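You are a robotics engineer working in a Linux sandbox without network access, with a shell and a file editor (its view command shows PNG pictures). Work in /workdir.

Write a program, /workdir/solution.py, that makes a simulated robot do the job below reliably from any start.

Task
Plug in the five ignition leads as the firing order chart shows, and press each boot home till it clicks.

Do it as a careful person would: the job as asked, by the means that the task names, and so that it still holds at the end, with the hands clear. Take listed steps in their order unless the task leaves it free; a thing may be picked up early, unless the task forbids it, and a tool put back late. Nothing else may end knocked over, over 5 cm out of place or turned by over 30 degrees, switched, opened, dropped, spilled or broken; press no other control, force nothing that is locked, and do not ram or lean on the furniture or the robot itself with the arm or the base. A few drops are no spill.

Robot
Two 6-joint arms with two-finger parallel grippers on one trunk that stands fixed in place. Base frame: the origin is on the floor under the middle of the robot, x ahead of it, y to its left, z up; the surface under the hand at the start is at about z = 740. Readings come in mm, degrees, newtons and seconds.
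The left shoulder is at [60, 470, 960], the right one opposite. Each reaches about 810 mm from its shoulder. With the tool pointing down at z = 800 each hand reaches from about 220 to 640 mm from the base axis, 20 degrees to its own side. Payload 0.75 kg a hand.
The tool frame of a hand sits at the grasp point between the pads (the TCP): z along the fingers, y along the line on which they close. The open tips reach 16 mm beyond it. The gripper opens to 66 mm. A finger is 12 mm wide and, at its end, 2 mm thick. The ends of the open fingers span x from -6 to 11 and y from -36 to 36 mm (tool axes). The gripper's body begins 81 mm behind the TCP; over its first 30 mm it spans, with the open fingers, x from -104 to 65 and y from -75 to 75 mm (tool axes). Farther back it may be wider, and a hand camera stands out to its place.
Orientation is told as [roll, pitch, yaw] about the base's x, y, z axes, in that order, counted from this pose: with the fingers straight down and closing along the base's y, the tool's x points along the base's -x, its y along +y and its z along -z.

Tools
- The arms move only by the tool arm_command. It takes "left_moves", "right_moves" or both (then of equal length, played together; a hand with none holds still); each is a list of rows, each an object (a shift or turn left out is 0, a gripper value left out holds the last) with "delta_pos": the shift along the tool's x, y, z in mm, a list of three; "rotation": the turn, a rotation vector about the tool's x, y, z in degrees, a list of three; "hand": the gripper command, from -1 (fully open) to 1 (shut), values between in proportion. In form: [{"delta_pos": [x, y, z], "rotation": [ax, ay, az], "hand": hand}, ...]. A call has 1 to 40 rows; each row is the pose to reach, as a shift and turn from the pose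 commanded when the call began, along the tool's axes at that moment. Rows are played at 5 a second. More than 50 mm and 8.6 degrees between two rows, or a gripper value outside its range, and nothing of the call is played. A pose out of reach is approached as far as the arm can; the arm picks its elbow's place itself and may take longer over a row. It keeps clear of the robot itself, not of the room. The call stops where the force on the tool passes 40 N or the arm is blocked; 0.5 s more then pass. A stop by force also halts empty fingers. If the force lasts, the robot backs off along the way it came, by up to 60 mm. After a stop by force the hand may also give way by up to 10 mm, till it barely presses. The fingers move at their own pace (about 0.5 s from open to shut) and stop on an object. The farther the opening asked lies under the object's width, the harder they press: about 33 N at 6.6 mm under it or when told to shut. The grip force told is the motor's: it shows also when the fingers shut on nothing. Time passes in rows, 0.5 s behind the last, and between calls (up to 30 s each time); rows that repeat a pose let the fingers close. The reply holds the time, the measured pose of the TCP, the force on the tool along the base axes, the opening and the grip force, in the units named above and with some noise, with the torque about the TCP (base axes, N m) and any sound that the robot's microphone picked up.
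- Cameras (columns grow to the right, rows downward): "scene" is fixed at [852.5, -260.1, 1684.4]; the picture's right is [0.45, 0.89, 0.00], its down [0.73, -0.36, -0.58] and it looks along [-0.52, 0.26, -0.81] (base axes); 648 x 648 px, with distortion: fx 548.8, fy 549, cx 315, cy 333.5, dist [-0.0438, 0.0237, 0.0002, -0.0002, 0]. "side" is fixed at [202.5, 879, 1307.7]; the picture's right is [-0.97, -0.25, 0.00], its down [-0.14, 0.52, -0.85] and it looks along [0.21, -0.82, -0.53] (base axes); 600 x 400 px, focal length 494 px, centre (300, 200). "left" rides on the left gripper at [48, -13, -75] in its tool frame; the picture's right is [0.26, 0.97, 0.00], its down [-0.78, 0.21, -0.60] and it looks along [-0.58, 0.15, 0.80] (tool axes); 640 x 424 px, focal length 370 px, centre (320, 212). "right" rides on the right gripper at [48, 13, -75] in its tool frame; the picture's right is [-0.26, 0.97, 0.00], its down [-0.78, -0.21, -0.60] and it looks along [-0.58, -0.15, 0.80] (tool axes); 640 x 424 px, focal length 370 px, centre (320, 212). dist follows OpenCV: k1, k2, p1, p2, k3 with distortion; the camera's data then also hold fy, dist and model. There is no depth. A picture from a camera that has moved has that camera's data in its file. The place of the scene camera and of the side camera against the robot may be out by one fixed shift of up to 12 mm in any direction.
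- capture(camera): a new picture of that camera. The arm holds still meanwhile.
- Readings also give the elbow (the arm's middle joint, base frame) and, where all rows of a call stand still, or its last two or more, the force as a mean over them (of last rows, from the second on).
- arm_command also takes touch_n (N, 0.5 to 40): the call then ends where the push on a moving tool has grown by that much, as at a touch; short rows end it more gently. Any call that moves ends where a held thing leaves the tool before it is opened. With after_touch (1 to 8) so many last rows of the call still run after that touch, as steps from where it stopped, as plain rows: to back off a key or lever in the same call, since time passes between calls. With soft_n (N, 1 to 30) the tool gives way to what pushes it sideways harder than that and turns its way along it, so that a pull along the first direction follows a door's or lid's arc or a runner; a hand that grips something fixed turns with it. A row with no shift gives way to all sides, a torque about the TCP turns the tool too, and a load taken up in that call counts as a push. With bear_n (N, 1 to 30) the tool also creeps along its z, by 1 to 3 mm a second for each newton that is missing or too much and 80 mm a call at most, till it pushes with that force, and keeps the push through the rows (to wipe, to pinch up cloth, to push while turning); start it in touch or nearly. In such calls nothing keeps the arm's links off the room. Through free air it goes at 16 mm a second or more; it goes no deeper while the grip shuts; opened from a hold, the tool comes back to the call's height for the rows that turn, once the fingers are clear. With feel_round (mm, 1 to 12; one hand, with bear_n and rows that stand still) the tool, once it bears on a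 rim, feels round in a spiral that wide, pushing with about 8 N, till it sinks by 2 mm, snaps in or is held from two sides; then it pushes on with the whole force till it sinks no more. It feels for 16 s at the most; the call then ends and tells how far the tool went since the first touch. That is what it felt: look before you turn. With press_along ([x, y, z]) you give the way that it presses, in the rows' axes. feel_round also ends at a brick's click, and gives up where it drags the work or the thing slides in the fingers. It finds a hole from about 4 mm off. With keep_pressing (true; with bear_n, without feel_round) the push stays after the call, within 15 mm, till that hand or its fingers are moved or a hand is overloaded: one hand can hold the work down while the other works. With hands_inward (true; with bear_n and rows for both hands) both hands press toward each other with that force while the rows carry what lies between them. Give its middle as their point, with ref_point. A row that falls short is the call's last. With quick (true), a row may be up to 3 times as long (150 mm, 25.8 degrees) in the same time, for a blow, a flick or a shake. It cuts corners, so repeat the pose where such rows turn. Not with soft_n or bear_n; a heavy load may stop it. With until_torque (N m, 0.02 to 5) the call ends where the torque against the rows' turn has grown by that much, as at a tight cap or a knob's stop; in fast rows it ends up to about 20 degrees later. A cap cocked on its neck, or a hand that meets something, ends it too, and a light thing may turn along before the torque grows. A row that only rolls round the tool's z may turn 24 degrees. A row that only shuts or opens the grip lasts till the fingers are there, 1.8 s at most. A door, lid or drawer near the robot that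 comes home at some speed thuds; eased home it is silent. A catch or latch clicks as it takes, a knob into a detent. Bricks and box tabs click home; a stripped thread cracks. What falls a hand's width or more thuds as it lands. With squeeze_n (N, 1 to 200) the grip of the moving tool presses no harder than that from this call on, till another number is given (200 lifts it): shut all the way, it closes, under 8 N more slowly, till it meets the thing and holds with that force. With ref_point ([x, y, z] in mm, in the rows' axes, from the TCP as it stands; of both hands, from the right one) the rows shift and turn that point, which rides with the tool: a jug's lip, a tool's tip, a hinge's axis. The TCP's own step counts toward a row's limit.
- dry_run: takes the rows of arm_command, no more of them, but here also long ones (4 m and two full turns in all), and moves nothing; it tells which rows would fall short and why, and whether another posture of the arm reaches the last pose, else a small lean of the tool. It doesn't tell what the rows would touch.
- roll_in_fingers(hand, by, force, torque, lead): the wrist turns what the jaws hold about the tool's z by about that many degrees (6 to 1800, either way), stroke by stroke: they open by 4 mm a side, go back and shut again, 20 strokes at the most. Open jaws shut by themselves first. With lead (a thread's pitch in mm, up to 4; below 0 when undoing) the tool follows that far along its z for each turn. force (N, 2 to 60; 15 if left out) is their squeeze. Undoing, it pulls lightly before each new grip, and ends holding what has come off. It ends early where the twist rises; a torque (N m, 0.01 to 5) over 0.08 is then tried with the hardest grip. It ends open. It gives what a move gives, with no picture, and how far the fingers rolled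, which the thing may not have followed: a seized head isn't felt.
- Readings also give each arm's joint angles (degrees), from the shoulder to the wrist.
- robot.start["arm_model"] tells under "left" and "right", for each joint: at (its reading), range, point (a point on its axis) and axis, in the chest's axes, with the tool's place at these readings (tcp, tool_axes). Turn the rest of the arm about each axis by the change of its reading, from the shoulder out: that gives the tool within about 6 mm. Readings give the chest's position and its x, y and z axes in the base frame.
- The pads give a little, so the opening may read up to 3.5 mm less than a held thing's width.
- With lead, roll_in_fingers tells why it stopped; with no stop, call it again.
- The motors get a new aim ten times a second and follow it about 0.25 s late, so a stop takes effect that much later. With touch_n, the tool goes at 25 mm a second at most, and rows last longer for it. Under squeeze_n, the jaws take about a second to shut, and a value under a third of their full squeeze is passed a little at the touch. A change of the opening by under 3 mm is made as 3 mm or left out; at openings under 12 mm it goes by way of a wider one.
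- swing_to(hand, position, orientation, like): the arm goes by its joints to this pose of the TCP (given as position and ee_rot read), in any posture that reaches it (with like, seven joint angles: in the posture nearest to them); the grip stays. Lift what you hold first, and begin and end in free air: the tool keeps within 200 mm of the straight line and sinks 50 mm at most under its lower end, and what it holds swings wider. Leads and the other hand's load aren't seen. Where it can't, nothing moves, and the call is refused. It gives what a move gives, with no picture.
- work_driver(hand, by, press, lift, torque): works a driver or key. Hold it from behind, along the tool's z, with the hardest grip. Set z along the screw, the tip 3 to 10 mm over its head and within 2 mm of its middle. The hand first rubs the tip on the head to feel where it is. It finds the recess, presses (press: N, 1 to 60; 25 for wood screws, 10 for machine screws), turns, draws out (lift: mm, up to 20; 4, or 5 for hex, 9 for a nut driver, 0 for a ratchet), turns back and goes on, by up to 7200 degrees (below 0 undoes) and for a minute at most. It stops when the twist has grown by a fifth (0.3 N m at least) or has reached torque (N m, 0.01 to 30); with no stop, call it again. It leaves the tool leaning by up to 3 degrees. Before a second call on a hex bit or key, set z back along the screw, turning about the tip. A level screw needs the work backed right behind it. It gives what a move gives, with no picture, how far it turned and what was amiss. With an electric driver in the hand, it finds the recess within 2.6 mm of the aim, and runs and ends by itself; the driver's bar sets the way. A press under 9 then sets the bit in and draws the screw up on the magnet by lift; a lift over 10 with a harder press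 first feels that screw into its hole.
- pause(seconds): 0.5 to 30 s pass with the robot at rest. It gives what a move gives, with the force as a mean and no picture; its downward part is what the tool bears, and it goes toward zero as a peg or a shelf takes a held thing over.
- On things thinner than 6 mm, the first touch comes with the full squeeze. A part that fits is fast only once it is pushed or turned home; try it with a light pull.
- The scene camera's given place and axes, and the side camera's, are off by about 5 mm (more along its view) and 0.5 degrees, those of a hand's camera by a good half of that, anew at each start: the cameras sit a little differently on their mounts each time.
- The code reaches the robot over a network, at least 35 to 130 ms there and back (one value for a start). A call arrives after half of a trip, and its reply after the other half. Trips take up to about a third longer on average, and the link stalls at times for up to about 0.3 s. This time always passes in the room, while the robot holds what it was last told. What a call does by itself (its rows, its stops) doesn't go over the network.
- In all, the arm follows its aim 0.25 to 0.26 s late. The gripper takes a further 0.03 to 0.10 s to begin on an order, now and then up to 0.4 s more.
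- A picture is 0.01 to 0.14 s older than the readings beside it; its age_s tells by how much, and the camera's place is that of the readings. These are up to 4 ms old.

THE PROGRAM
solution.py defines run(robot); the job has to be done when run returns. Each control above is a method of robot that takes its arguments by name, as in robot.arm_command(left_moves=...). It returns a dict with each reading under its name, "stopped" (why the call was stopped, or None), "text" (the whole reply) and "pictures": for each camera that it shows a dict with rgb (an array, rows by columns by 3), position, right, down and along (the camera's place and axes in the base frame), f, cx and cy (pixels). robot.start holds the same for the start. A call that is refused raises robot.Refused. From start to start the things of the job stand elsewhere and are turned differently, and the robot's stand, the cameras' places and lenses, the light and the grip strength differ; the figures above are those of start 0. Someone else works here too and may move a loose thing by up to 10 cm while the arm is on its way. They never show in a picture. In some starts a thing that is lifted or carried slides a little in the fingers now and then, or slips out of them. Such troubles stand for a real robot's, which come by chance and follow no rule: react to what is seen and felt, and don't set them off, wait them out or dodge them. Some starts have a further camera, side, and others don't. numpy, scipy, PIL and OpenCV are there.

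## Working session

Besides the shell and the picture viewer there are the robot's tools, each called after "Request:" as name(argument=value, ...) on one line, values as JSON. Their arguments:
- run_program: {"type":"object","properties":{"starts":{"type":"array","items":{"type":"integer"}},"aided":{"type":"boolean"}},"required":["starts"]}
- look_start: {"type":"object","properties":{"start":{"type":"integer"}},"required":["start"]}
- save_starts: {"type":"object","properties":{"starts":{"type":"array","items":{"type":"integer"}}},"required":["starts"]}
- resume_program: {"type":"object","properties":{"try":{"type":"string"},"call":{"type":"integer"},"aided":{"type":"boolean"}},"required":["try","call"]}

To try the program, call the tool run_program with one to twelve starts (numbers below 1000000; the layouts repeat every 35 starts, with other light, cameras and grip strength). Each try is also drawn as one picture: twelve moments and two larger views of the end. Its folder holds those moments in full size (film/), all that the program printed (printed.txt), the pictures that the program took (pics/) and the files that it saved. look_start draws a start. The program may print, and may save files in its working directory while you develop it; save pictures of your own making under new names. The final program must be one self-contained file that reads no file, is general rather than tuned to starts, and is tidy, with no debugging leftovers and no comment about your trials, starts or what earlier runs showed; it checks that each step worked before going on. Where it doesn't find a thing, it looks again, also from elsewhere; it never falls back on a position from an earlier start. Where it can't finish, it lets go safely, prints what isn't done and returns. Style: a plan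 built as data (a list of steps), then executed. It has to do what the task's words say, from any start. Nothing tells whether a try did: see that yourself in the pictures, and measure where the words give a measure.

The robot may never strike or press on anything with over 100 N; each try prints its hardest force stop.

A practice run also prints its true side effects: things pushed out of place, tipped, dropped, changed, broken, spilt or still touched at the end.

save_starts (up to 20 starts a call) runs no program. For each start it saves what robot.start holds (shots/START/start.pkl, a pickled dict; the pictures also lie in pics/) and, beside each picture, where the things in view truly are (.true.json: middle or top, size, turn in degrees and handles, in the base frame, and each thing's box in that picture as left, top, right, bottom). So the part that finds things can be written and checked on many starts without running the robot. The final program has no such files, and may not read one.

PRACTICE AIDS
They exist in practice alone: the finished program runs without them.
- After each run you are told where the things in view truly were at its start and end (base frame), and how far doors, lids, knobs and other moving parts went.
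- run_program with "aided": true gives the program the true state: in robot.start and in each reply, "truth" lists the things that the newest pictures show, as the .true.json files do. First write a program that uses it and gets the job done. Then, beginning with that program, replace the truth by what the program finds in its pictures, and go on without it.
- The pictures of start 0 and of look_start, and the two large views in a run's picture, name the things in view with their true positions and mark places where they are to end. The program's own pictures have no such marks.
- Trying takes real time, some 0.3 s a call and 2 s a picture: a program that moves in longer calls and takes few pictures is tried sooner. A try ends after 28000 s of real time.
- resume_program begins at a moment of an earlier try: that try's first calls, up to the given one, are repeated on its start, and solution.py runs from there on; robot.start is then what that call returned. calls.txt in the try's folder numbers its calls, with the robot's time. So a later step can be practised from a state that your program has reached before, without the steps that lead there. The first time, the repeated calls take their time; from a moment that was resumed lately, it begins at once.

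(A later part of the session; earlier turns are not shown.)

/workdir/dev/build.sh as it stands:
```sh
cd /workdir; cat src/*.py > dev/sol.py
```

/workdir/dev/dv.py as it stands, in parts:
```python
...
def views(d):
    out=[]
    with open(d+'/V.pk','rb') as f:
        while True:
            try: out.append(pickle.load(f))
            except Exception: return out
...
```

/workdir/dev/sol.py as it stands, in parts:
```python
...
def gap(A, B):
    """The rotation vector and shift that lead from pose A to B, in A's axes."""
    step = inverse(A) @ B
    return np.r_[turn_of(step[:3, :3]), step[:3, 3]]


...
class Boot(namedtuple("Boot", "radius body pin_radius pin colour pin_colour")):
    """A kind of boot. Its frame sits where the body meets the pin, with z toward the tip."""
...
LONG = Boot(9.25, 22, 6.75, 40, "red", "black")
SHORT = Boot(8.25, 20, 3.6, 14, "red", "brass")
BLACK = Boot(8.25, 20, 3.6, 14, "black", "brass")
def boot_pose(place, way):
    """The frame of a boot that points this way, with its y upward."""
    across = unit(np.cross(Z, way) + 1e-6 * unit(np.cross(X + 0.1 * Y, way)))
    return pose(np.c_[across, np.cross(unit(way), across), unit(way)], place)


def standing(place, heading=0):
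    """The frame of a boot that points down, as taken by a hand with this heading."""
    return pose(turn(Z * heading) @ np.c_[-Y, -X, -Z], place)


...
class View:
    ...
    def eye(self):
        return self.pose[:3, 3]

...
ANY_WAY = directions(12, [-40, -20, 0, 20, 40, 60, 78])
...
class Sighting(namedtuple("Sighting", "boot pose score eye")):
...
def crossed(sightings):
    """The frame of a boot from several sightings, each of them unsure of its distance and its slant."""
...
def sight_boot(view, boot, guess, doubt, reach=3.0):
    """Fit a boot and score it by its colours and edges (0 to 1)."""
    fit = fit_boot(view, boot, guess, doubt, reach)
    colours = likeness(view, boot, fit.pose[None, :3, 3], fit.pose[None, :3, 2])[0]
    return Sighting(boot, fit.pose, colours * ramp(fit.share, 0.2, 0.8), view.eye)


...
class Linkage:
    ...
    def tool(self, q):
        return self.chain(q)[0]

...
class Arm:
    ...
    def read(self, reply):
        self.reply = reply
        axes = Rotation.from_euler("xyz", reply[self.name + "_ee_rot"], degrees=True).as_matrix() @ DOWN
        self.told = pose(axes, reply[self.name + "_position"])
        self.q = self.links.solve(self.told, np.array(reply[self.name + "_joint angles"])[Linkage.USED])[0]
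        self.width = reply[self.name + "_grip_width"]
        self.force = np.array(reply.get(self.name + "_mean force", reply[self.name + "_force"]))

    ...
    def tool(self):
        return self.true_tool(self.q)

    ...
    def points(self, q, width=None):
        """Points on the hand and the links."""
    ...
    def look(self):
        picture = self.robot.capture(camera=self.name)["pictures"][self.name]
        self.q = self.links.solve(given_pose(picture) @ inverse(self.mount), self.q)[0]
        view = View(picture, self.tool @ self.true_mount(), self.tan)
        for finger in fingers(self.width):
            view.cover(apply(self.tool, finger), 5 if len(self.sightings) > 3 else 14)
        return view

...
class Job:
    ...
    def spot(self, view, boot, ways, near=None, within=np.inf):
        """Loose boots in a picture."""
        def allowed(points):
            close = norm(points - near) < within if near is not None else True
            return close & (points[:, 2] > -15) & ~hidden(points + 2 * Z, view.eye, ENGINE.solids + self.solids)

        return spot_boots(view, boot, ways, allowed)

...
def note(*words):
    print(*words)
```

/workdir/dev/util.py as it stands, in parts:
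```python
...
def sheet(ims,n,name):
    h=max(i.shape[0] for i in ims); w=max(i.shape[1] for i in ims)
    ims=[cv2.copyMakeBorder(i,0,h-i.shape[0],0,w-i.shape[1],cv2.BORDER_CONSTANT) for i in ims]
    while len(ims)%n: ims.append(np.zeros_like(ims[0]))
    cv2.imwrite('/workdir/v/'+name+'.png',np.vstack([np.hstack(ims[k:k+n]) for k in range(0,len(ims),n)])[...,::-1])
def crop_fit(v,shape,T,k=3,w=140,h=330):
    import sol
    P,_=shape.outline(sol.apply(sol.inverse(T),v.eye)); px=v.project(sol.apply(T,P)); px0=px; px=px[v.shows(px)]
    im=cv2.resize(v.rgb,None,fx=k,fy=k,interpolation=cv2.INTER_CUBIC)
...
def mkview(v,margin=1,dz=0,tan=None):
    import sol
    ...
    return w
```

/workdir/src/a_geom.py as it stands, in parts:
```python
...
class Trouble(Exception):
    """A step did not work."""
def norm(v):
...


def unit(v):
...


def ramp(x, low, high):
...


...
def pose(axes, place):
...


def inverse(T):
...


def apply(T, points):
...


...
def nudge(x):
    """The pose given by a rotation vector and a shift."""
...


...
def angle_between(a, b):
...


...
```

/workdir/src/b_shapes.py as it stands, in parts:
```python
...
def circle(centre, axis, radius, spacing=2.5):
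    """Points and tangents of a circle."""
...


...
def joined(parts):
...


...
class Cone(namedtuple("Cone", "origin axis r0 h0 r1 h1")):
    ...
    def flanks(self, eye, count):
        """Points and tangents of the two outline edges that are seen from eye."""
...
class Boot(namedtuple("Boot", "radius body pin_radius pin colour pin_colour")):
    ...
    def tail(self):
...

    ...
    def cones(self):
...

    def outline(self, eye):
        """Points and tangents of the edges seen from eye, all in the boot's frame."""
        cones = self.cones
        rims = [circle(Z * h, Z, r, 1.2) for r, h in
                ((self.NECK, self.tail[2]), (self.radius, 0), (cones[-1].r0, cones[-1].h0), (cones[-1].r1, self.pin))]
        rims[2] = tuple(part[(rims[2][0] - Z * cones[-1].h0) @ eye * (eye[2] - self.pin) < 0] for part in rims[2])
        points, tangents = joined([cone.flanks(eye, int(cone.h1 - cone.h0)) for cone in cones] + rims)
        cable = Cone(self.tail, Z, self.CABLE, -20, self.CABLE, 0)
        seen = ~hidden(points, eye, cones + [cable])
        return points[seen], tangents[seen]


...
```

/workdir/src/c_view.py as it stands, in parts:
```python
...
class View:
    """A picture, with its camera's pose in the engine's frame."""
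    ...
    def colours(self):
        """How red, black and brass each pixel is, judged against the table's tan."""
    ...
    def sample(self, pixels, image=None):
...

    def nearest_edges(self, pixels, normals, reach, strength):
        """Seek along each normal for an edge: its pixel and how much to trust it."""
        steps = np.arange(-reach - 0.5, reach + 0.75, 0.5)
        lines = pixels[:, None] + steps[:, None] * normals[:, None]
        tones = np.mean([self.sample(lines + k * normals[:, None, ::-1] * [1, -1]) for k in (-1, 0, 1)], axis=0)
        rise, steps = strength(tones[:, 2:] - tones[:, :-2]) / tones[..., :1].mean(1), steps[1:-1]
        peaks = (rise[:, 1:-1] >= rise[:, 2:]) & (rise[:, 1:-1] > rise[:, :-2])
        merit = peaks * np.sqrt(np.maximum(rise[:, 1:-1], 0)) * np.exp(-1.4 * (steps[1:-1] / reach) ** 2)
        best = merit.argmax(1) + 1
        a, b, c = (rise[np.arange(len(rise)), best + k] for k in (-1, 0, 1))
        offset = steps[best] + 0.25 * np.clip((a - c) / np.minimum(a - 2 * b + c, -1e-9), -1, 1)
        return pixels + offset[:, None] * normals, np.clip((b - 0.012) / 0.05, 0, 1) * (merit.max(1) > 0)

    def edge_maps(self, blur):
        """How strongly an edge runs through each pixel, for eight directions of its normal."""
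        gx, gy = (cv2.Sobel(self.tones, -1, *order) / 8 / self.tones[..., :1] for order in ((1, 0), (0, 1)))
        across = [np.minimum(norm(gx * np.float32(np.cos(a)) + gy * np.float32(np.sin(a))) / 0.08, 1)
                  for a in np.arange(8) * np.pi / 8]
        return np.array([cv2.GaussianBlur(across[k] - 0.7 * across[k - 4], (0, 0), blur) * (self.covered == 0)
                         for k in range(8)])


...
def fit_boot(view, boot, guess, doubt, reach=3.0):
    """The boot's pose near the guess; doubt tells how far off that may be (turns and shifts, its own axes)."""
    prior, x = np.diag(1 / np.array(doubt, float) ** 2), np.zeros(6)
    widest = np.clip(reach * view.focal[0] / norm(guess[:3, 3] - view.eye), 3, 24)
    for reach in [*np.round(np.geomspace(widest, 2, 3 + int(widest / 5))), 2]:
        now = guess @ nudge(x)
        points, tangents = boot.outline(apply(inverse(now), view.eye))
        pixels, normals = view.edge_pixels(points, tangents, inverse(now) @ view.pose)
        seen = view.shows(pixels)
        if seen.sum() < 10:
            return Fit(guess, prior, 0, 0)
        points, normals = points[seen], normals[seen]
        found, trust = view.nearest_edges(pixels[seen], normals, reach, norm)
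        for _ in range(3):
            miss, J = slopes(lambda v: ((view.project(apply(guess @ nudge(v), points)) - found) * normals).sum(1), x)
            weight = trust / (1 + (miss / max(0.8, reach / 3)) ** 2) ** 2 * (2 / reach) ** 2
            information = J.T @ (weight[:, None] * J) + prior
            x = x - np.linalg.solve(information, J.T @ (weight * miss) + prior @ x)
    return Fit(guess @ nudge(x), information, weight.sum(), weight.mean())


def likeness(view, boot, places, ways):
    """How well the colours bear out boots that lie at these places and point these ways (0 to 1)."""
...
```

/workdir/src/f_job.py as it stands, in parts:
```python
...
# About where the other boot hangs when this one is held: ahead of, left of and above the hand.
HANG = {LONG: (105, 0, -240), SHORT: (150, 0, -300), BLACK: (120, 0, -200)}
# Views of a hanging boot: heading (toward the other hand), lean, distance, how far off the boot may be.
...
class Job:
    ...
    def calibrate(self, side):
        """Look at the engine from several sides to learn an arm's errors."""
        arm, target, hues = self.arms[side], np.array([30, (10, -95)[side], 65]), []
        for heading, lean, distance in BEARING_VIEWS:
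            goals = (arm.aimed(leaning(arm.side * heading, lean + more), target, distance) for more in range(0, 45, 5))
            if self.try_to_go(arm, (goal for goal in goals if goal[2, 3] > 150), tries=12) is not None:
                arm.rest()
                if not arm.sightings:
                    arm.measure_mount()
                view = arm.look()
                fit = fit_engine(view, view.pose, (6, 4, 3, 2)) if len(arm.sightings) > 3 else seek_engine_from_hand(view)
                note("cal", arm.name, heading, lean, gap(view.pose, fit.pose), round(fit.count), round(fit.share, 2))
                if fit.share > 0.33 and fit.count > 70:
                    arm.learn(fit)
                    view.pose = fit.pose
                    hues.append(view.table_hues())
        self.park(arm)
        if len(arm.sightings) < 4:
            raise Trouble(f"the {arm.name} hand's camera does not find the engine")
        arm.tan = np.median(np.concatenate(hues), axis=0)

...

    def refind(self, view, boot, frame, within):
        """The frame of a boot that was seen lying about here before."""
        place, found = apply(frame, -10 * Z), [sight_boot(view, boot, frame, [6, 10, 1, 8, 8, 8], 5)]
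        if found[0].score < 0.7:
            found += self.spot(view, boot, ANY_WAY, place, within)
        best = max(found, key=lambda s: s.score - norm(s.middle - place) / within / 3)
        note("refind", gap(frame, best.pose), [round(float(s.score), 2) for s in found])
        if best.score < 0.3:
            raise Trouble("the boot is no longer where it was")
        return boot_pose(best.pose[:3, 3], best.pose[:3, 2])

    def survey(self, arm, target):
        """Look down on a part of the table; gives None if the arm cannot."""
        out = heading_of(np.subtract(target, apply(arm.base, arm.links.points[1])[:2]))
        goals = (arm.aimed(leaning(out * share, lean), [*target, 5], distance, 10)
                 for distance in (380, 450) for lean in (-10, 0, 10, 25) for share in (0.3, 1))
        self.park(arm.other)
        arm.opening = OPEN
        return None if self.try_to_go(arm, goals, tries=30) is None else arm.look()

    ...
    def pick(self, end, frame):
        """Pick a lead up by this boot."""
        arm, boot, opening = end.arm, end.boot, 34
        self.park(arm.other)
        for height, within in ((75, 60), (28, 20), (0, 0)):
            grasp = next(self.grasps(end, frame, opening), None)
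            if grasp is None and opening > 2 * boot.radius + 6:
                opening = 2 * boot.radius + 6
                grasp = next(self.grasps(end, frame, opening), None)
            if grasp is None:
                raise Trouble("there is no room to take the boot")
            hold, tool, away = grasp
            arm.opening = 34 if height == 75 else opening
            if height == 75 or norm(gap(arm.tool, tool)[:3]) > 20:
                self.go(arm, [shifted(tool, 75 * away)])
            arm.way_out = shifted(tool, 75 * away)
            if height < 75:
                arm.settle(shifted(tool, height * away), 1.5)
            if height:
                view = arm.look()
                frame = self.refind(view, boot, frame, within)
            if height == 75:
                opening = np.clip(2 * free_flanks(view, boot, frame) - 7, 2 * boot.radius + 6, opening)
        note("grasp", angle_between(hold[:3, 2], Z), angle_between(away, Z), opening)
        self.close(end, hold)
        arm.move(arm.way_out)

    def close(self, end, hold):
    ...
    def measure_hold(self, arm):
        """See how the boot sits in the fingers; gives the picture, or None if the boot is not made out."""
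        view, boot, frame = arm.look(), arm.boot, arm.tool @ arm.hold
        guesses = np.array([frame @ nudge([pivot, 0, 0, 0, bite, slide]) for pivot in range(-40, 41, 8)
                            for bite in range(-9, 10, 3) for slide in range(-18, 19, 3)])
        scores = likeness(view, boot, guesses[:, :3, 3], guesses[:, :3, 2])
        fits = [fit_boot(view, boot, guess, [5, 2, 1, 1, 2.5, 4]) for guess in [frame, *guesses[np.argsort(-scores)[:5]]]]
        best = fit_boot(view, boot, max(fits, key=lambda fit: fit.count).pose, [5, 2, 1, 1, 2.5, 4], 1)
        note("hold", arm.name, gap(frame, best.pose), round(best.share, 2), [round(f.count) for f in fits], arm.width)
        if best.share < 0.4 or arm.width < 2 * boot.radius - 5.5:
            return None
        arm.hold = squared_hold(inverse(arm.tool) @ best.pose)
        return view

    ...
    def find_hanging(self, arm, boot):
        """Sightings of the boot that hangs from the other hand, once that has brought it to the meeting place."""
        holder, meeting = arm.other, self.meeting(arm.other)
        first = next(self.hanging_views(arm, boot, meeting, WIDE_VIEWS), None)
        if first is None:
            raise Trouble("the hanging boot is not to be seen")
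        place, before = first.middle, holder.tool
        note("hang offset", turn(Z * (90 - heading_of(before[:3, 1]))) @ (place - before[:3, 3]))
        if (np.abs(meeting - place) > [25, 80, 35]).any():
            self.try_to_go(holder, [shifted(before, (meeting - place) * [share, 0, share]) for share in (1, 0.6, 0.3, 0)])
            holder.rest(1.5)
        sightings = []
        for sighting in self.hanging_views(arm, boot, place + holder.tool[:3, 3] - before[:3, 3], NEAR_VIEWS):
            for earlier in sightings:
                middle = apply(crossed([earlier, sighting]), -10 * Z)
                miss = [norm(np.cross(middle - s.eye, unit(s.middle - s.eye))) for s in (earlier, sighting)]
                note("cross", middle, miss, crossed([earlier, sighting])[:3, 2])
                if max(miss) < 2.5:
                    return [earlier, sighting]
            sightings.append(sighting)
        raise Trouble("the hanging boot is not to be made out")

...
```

View /workdir/v/a.png

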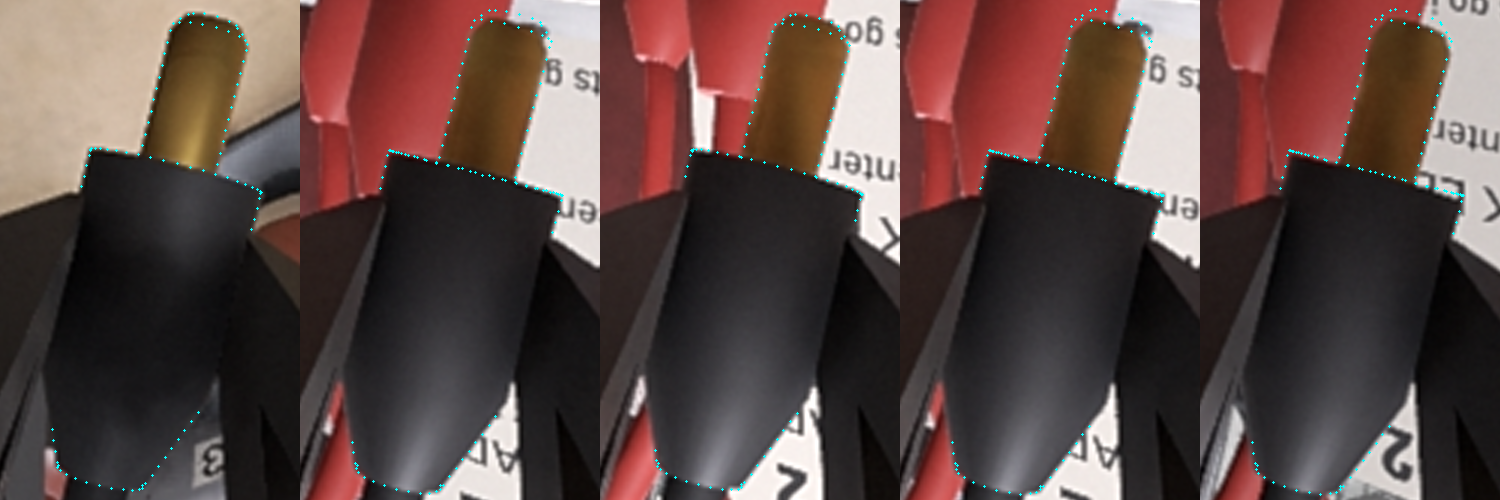

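```bash
cd /workdir; cp -r src src_030; python3 - <<'E'
import re
p='src/c_view.py'; s=open(p).read()
old=s[s.index("    def nearest_edges"):s.index("    def edge_maps")]
new='''    def nearest_edges(self, pixels, normals, reach, strength, colours=None):
        """Seek along each normal for an edge, best one that borders on the given colour: its pixel and trust."""
        steps = np.arange(-reach - 0.5, reach + 0.75, 0.5)
        lines = pixels[:, None] + steps[:, None] * normals[:, None]
        tones = np.mean([self.sample(lines + k * normals[:, None, ::-1] * [1, -1]) for k in (-1, 0, 1)], axis=0)
        rise, steps = strength(tones[:, 2:] - tones[:, :-2]) / tones[..., :1].mean(1), steps[1:-1]
        peaks = 1.0 * (rise[:, 1:-1] >= rise[:, 2:]) * (rise[:, 1:-1] > rise[:, :-2])
        for colour in set(() if colours is None else colours):
            sides = [self.sample(lines[:, 2:-2] + k * normals[:, None], self.colours[colour]) for k in (-1.5, 1.5)]
            peaks *= np.where(colours[:, None] == colour, 0.3 + 0.7 * ramp(np.maximum(*sides), 0.1, 0.6), 1)
        merit = peaks * np.sqrt(np.maximum(rise[:, 1:-1], 0)) * np.exp(-1.4 * (steps[1:-1] / reach) ** 2)
        each, best = np.arange(len(rise)), merit.argmax(1)
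        a, b, c = (rise[each, best + k] for k in range(3))
        offset = steps[best + 1] + 0.25 * np.clip((a - c) / np.minimum(a - 2 * b + c, -1e-9), -1, 1)
        return pixels + offset[:, None] * normals, np.clip((b - 0.012) / 0.05, 0, 1) * peaks[each, best]

'''
s=s.replace(old,new)
s=s.replace('''        found, trust = view.nearest_edges(pixels[seen], normals, reach, norm)
''','''        colours = np.where(points[:, 2] > 0.1, boot.pin_colour, boot.colour)
        found, trust = view.nearest_edges(pixels[seen], normals, reach, norm, colours)
''')
open(p,'w').write(s)
E
sh dev/build.sh; cat src_030/*.py > dev/sol030.py; cd dev; cat > t9.py <<'E'
import sys,re; from dv import *; from util import *
import sol030
def meas(m,w,boot,tool,hold):
    frame=tool@hold
    guesses=np.array([frame@nudge([p,0,0,0,b,s]) for p in range(-40,41,8) for b in range(-9,10,3) for s in range(-18,19,3)])
    sc=likeness(w,boot,guesses[:,:3,3],guesses[:,:3,2])
    ne=View.nearest_edges
    if m is sol030: View.nearest_edges=sol030.View.nearest_edges
    fits=[m.fit_boot(w,boot,g,[5,2,1,1,2.5,4]) for g in [frame,*guesses[np.argsort(-sc)[:5]]]]
    best=m.fit_boot(w,boot,max(fits,key=lambda f:f.count).pose,[5,2,1,1,2.5,4],1)
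    View.nearest_edges=ne
    return inverse(tool)@best.pose,best.share
for run in sys.argv[1:]:
    V=views('/workdir/runs/'+run); L=open(f'/workdir/runs/{run}/log.txt').read(); ims=[]
    for i in map(int,re.findall(r'v(\d+)@\d+ hold',L)):
        v=V[i]; w=mkview(v,5,tan=v[8]); w.tan=v[8]; boot=Boot(*v[7])
        o=[meas(m,w,boot,v[4],v[6]) for m in (sol030,sol)]
        print(i,v[1],boot.colour,boot.pin,*[f'| {np.round(apply(h,boot.tip),1)} {angle_between(h[:3,2],Z):.1f} {s:.2f}' for h,s in o])
        ims.append(crop_fit(w,boot,v[4]@o[1][0],2,85,210))
    sheet(ims,10,run)
E
python3 t9.py 030_start0 030_start1
```

```text
21 right red 40 | [39.4 -0.8 44. ] 49.8 0.64 | [39.4 -0.8 44. ] 49.8 0.62
22 left red 14 | [16.3  0.  31.9] 35.9 0.69 | [15.7  0.1 33.5] 36.0 0.58
23 left red 14 | [16.8 -0.2 32.2] 36.2 0.76 | [16.9 -0.2 32. ] 36.2 0.63
24 right red 40 | [39.3 -1.  44.2] 49.8 0.78 | [39.3 -1.  44.2] 49.8 0.78
33 right red 40 | [40.9 -0.8 45. ] 50.5 0.70 | [40.9 -0.8 45. ] 50.5 0.69
34 left red 14 | [25.  -0.5 23.8] 60.5 0.71 | [25.  -0.5 23.8] 60.5 0.67
35 left red 14 | [25.6 -0.5 23.9] 60.9 0.68 | [25.6 -0.5 23.9] 60.8 0.64
36 right red 40 | [40.9 -1.  45.1] 50.4 0.83 | [40.8 -1.  45.2] 50.3 0.81
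45 left red 40 | [42.1 -0.3 43.8] 50.8 0.72 | [41.8 -0.3 44.2] 50.3 0.66
46 right red 14 | [23.3 -1.7 27. ] 54.8 0.63 | [23.3 -1.7 27. ] 54.9 0.62
47 right red 14 | [24.6 -1.3 25.8] 55.0 0.59 | [24.8 -1.1 24.6] 53.4 0.56
48 left red 40 | [42.  -0.3 43.7] 50.1 0.80 | [42.  -0.3 43.6] 50.2 0.80
58 left black 14 | [23.4  0.3 27.4] 62.3 0.69 | [23.4  0.3 27.4] 62.3 0.69
59 right black 14 | [22.7 -1.5 26.1] 55.0 0.75 | [22.7 -1.5 26.1] 55.0 0.71
60 right black 14 | [23.4 -1.3 26. ] 55.4 0.74 | [23.4 -1.3 26. ] 55.4 0.65
61 left black 14 | [24.8  0.1 24.7] 66.9 0.60 | [23.3  0.5 27.3] 63.1 0.62
62 left black 14 | [23.3  0.5 27.3] 63.2 0.72 | [23.2  0.6 27.4] 63.0 0.65
63 left black 14 | [25.   0.1 24.4] 67.1 0.63 | [25.1  0.1 24.3] 67.1 0.56
64 left black 14 | [24.5  0.5 25. ] 67.2 0.66 | [24.6  0.5 24.9] 67.2 0.57
73 left red 40 | [39.6 -0.6 44.6] 50.4 0.70 | [39.6 -0.6 44.7] 50.4 0.65
74 right red 14 | [25.6 -1.7 24.4] 60.0 0.67 | [25.6 -1.7 24.4] 60.1 0.62
75 right red 14 | [25.6 -1.5 24.6] 59.2 0.61 | [25.7 -1.5 24.6] 59.2 0.59
76 left red 40 | [40.  -0.6 44.7] 51.0 0.73 | [40.  -0.6 44.7] 51.0 0.69
77 right red 14 | [26.3 -1.3 24.5] 60.0 0.60 | [26.3 -1.3 24.6] 59.9 0.57
78 left red 40 | [39.9 -0.5 44.7] 51.0 0.74 | [39.9 -0.5 44.7] 51.0 0.72
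19 right red 40 | [37.5  0.3 45.7] 49.5 0.73 | [37.5  0.3 45.7] 49.6 0.73
20 left red 14 | [22.6 -0.1 24.9] 56.4 0.53 | [22.6 -0.1 24.9] 56.4 0.49
21 left red 14 | [22.4 -0.2 25.1] 55.8 0.73 | [22.4 -0.2 25.2] 55.9 0.54
22 right red 40 | [38.7  0.3 44.2] 51.0 0.75 | [38.6  0.3 44.2] 50.9 0.73
31 right red 40 | [39.1  0.5 45.6] 50.2 0.73 | [39.1  0.5 45.6] 50.2 0.73
32 left red 14 | [23.6 -0.1 24.8] 60.9 0.55 | [23.6 -0.1 24.8] 60.9 0.52
33 left red 14 | [24.  -0.1 25.1] 60.5 0.72 | [24.  -0.1 25.1] 60.6 0.60
34 right red 40 | [40.2  0.4 44.1] 51.4 0.80 | [40.2  0.4 44.2] 51.5 0.78
44 left red 40 | [38.7  0.8 47. ] 50.9 0.78 | [38.7  0.8 47. ] 51.0 0.77
45 right red 14 | [24.  -0.5 23.3] 59.2 0.68 | [24.  -0.5 23.3] 59.2 0.66
46 right red 14 | [24.9 -0.2 23.1] 59.7 0.62 | [24.9 -0.2 23.1] 59.7 0.61
47 left red 40 | [38.2  0.6 48. ] 50.4 0.70 | [38.2  0.7 48.1] 50.3 0.67
48 left red 40 | [38.1  0.3 48.1] 50.1 0.64 | [38.   0.3 48.2] 50.1 0.60
57 left black 14 | [25.5  0.  25.1] 60.9 0.72 | [25.5  0.  25.1] 60.9 0.71
58 right black 14 | [22.6 -0.  25.1] 55.1 0.67 | [22.6 -0.  25.1] 55.1 0.67
59 right black 14 | [23.1 -0.1 25. ] 55.4 0.64 | [23.1 -0.1 25. ] 55.4 0.60
60 left black 14 | [25.3  0.  25.1] 61.3 0.67 | [25.3  0.  25.2] 61.3 0.57
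70 left red 40 | [40.  -0.1 45.7] 50.5 0.74 | [39.9 -0.1 45.7] 50.4 0.74
71 right red 14 | [26.6 -0.1 22.8] 60.5 0.61 | [26.6  0.  22.7] 60.6 0.58
72 right red 14 | [27.5  0.2 22.5] 60.9 0.65 | [27.5  0.2 22.5] 60.8 0.59
73 left red 40 | [40.3 -0.1 45.6] 51.0 0.81 | [40.3 -0.1 45.6] 51.1 0.75
```

View /workdir/v/030_start0.png

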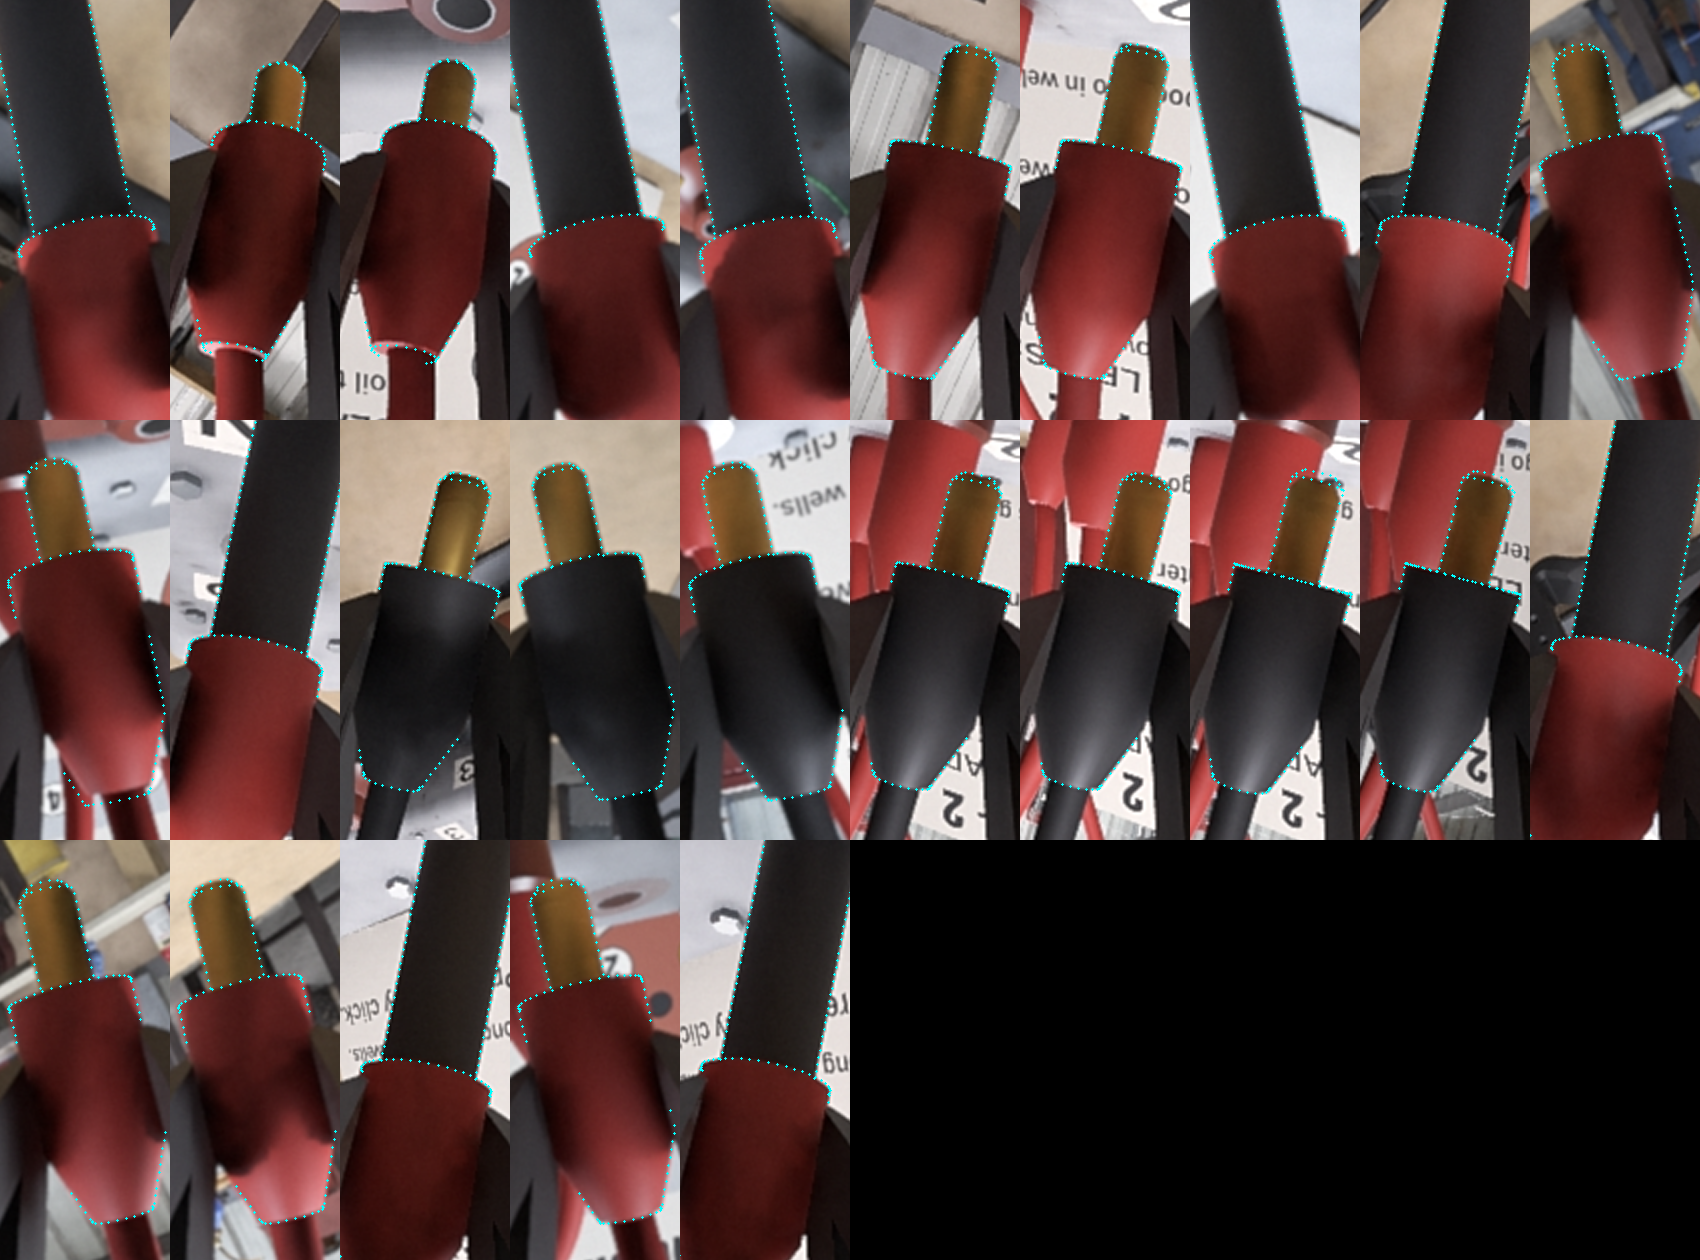

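```bash
cd /workdir; python3 - <<'E'
p='src/b_shapes.py'; s=open(p).read()
old=s[s.index("        rims = [circle(Z * h"):s.index("        points, tangents = joined([cone.flanks(eye, int(cone.h1")]
new='''        rims = []
        for r, h in ((self.NECK, self.tail[2]), (self.radius, 0), (cones[-1].r0, cones[-1].h0), (cones[-1].r1, self.pin)):
            points, tangents = circle(Z * h, Z, r, 1.2)
            near, slant = (points - Z * h) @ eye > 0, unit(eye - Z * h)[2]
            # A rim seen edge-on counts once, and the chamfer shows only against the background.
            keep = near == (eye[2] < self.pin) if h == cones[-1].h0 else near | (abs(slant) > 0.2)
            rims.append((points[keep], tangents[keep]))
'''
s=s.replace(old,new); open(p,'w').write(s)
E
sh dev/build.sh; cd dev; sed -i 's/o=\[meas(m,w,boot,/o=[meas(m,w,m.Boot(*boot),/' t9.py;  python3 t9.py 030_start0 030_start1
```

```text
21 right red 40 | [39.4 -0.8 44. ] 49.8 0.64 | [39.3 -0.8 43.9] 49.5 0.64
22 left red 14 | [16.3  0.  31.9] 35.9 0.69 | [15.7  0.1 33.5] 36.1 0.58
23 left red 14 | [16.8 -0.2 32.2] 36.2 0.76 | [16.9 -0.2 32. ] 36.2 0.63
24 right red 40 | [39.3 -1.  44.2] 49.8 0.78 | [39.3 -1.  44.2] 49.8 0.78
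33 right red 40 | [40.9 -0.8 45. ] 50.5 0.70 | [40.8 -0.9 45. ] 50.3 0.72
34 left red 14 | [25.  -0.5 23.8] 60.5 0.71 | [25.  -0.5 23.8] 60.5 0.70
35 left red 14 | [25.6 -0.5 23.9] 60.9 0.68 | [25.6 -0.5 23.9] 60.8 0.67
36 right red 40 | [40.9 -1.  45.1] 50.4 0.83 | [40.8 -1.  45.2] 50.2 0.82
45 left red 40 | [42.1 -0.3 43.8] 50.8 0.72 | [41.7 -0.3 44.3] 50.3 0.66
46 right red 14 | [23.3 -1.7 27. ] 54.8 0.63 | [23.3 -1.7 27. ] 55.0 0.63
47 right red 14 | [24.6 -1.3 25.8] 55.0 0.59 | [24.6 -1.3 25.9] 55.0 0.56
48 left red 40 | [42.  -0.3 43.7] 50.1 0.80 | [42.  -0.3 43.7] 50.2 0.81
58 left black 14 | [23.4  0.3 27.4] 62.3 0.69 | [23.4  0.2 27.4] 62.3 0.71
59 right black 14 | [22.7 -1.5 26.1] 55.0 0.75 | [22.7 -1.5 26.1] 55.1 0.72
60 right black 14 | [23.4 -1.3 26. ] 55.4 0.74 | [23.4 -1.3 26. ] 55.4 0.66
61 left black 14 | [24.8  0.1 24.7] 66.9 0.60 | [23.3  0.5 27.3] 63.1 0.64
62 left black 14 | [23.3  0.5 27.3] 63.2 0.72 | [23.2  0.6 27.5] 62.9 0.68
63 left black 14 | [25.   0.1 24.4] 67.1 0.63 | [23.2  0.5 27.4] 63.1 0.63
64 left black 14 | [24.5  0.5 25. ] 67.2 0.66 | [23.6  0.7 26.6] 65.0 0.65
73 left red 40 | [39.6 -0.6 44.6] 50.4 0.70 | [39.6 -0.6 44.7] 50.4 0.64
74 right red 14 | [25.6 -1.7 24.4] 60.0 0.67 | [25.6 -1.7 24.4] 60.1 0.65
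75 right red 14 | [25.6 -1.5 24.6] 59.2 0.61 | [25.6 -1.5 24.7] 59.2 0.62
76 left red 40 | [40.  -0.6 44.7] 51.0 0.73 | [40.  -0.6 44.7] 51.0 0.70
77 right red 14 | [26.3 -1.3 24.5] 60.0 0.60 | [26.3 -1.3 24.6] 59.9 0.59
78 left red 40 | [39.9 -0.5 44.7] 51.0 0.74 | [39.9 -0.5 44.7] 51.0 0.73
19 right red 40 | [37.5  0.3 45.7] 49.5 0.73 | [37.4  0.3 45.7] 49.4 0.72
20 left red 14 | [22.6 -0.1 24.9] 56.4 0.53 | [22.6 -0.1 24.9] 56.4 0.50
21 left red 14 | [22.4 -0.2 25.1] 55.8 0.73 | [22.4 -0.2 25.2] 56.0 0.54
22 right red 40 | [38.7  0.3 44.2] 51.0 0.75 | [38.5  0.3 44.2] 50.5 0.75
31 right red 40 | [39.1  0.5 45.6] 50.2 0.73 | [38.9  0.5 45.7] 49.9 0.73
32 left red 14 | [23.6 -0.1 24.8] 60.9 0.55 | [23.5 -0.1 24.8] 60.9 0.52
33 left red 14 | [24.  -0.1 25.1] 60.5 0.72 | [24.  -0.1 25.1] 60.6 0.63
34 right red 40 | [40.2  0.4 44.1] 51.4 0.80 | [40.2  0.4 44.1] 51.4 0.80
44 left red 40 | [38.7  0.8 47. ] 50.9 0.78 | [38.7  0.8 47. ] 51.0 0.77
45 right red 14 | [24.  -0.5 23.3] 59.2 0.68 | [24.  -0.5 23.3] 59.2 0.69
46 right red 14 | [24.9 -0.2 23.1] 59.7 0.62 | [24.9 -0.2 23.1] 59.7 0.62
47 left red 40 | [38.2  0.6 48. ] 50.4 0.70 | [38.1  0.7 48.2] 50.2 0.67
48 left red 40 | [38.1  0.3 48.1] 50.1 0.64 | [37.9  0.3 48.3] 49.8 0.61
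57 left black 14 | [25.5  0.  25.1] 60.9 0.72 | [25.5  0.  25.1] 60.9 0.74
58 right black 14 | [22.6 -0.  25.1] 55.1 0.67 | [22.6 -0.  25.2] 55.1 0.66
59 right black 14 | [23.1 -0.1 25. ] 55.4 0.64 | [23.1 -0.1 25.1] 55.5 0.59
60 left black 14 | [25.3  0.  25.1] 61.3 0.67 | [25.3  0.  25.2] 61.3 0.59
70 left red 40 | [40.  -0.1 45.7] 50.5 0.74 | [39.9 -0.1 45.7] 50.4 0.75
71 right red 14 | [26.6 -0.1 22.8] 60.5 0.61 | [26.6  0.1 22.7] 60.6 0.60
72 right red 14 | [27.5  0.2 22.5] 60.9 0.65 | [27.5  0.2 22.5] 60.9 0.62
73 left red 40 | [40.3 -0.1 45.6] 51.0 0.81 | [40.2 -0.1 45.6] 50.9 0.77
```

```bash
cd /workdir/dev; cat > t10.py <<'E'
import sys,re; from dv import *; from util import *
run=sys.argv[1]; V=views('/workdir/runs/'+run); boot=eval(sys.argv[3]); place=np.array(eval(sys.argv[4])); ims=[]
job=Job(None)
for i in eval('np.r_['+sys.argv[2]+']'):
    v=V[i]; w=mkview(v,5,tan=v[8]); w.tan=v[8]
    f=job.spot(w,boot,HANGING,place,60); print(i,fmt([(s.score,s.middle,s.pose[:3,2]) for s in f]), fmt(unit(place-w.eye)))
    T=f[0].pose if f else standing(place)
    ims.append(crop_fit(w,boot,T,3,160,200))
sheet(ims,5,'a')
E
python3 t10.py 030_start0 16:21 SHORT '(-116,-173,133)'
```

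```text
16 [(0.70, [-115.94, -173.77, 132.68], [-0.17, -0.49, -0.86])] [ 0.55 -0.75 -0.37]
17 [(0.46, [-115.65, -175.26, 132.41], [-0.18, -0.43, -0.88])] [-0.11 -0.92 -0.37]
18 [(0.71, [-118.06, -164.1 , 133.81], [-0.14, -0.55, -0.83])] [ 0.25 -0.96 -0.11]
19 [(0.98, [-115.4 , -172.78, 132.7 ], [-0.17, -0.48, -0.86])] [ 0.02 -0.99 0.12]
20 [(0.98, [-115.44, -172.74, 132.63], [-0.17, -0.49, -0.86])] [ 0.03 -1. 0.09]
```

View /workdir/v/a.png

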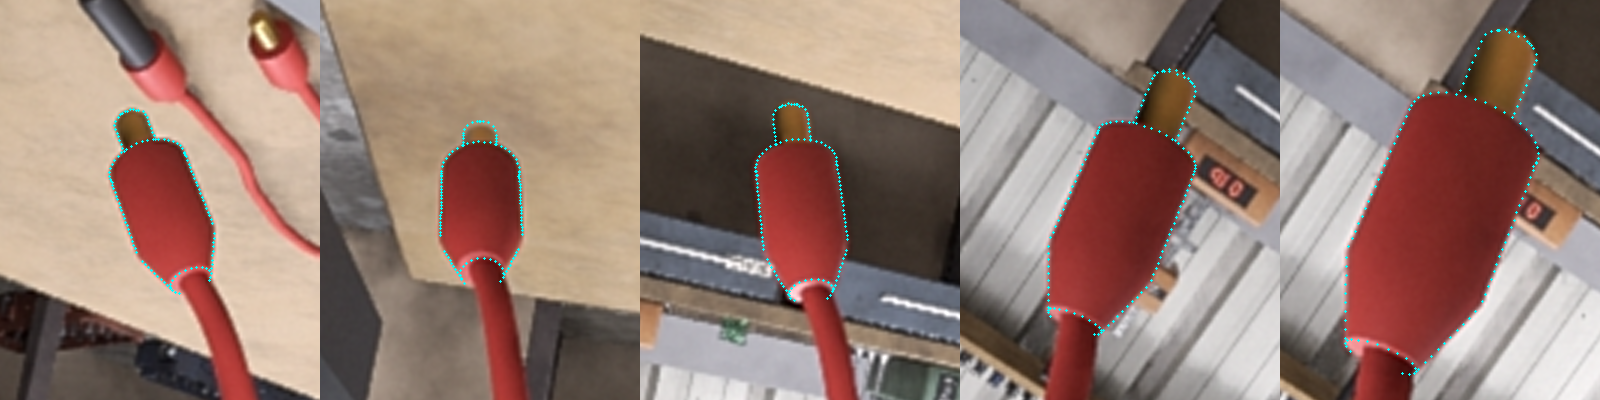

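```bash
cd /workdir; python3 - <<'E'
p='src/f_job.py'; s=open(p).read()
s=s.replace("HANG = {LONG: (105, 0, -240), SHORT: (150, 0, -300), BLACK: (120, 0, -200)}","HANG = {LONG: (95, 0, -215), SHORT: (150, 0, -290), BLACK: (170, 0, -180)}")
old=s[s.index("    def refind"):s.index("    def survey")]
new='''    def spot_again(self, view, boot, frame, within):
        """The best sighting of a boot that was seen about here before."""
        place, found = apply(frame, -10 * Z), [sight_boot(view, boot, frame, [6, 10, 1, 8, 8, 8], 5)]
        if found[0].score < 0.7:
            found += self.spot(view, boot, ANY_WAY, place, within)
        best = max(found, key=lambda s: s.score - norm(s.middle - place) / within / 3)
        note("refind", gap(frame, best.pose), [round(float(s.score), 2) for s in found])
        return best

'''
s=s.replace(old,new)
s=s.replace('''                frame = self.refind(view, boot, frame, within)
''','''                seen = self.spot_again(view, boot, frame, within)
                if seen.score < 0.3:
                    raise Trouble("the boot is no longer where it was")
                frame = boot_pose(seen.pose[:3, 3], seen.pose[:3, 2])
''')
s=s.replace("                if max(miss) < 2.5:","                if max(miss) < 2.5 and angle_between(earlier.pose[:3, 2], sighting.pose[:3, 2]) < 25:")
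s=s.replace('''            view = arm.look()
            fit = fit_boot(view, boot, frame, [3, 3, 1, 3, 3, 3], 4)
            note("near", gap(frame, fit.pose), fit.share)
            if fit.share > 0.5:
                sightings.append(Sighting(boot, fit.pose, fit.share, view.eye))
            seen = crossed(sightings)
''','''            close = self.spot_again(arm.look(), boot, frame, 25)
            sightings += [close] * (close.score > 0.4)
            seen = crossed(sightings)
''').replace("sightings += [close] * (close.score > 0.4)","if close.score > 0.4:\n                sightings.append(close)")
s=s.replace("best.share < 0.4 or","best.share < 0.33 or")
open(p,'w').write(s)
E
sh dev/build.sh; cd dev; python3 -c "import sol"; python3 t6.py 2>&1 | tail -15
```

```text
3 1.6 rl0.80 rl0.27 rl0.68 rs0.58 bs0.95 rs0.36 bs0.98 bs0.75 rl0.95 rl0.96 rl0.75 rs0.97 rs0.93 rl0.36 rs0.95 rs0.94 bs0.28 missed {('red short boot', (375.0, 550.0, 748.0))}
10 1.9 rl0.89 rs0.98 rl0.99 rs0.92 rs0.24 bs1.00 rl1.00 rs0.36 bs0.96 rl1.00 rl0.81 rs0.46 rs0.40 rl0.98 rl0.75 rs0.92 rs0.34 bs0.67 rs0.81 bs0.67 missed set()
12 2.1 rs0.24 rl0.89 rl0.29 rs0.23 bs0.29 rl0.38 rs0.48 bs0.64 rl0.98 rl0.74 rs0.82 bs0.89 rl0.32 rs0.95 bs0.71 rl0.73 bs0.95 missed set()
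16 2.2 rl0.99 rl0.73 rs0.84 rs0.35 rl0.70 rl0.51 rs0.99 rs0.92 rl0.41 rs0.25 bs1.00 bs0.90 rl0.95 rs0.93 rl0.79 rl0.53 rs0.78 rs0.40 bs0.76 rl1.00 rs0.94 missed set()
19 2.3 rl1.00 rs0.85 rs0.54 rl0.65 rs0.84 bs0.40 bs0.94 rl0.94 rl0.66 rs0.79 rs0.66 bs0.70 rl1.00 rs0.44 bs0.82 rl0.25 rs0.92 rs0.65 bs1.00 missed {('red long boot', (358.0, 320.0, 754.0))}
15 2.1 rl0.91 rs0.28 rl0.99 rs0.78 bs0.63 rl0.49 rs0.23 FALSE red short boot0.22 bs0.68 rl0.88 rs0.58 rl0.43 rs0.34 bs0.64 rl0.27 bs0.96 bs0.74 missed set()
```

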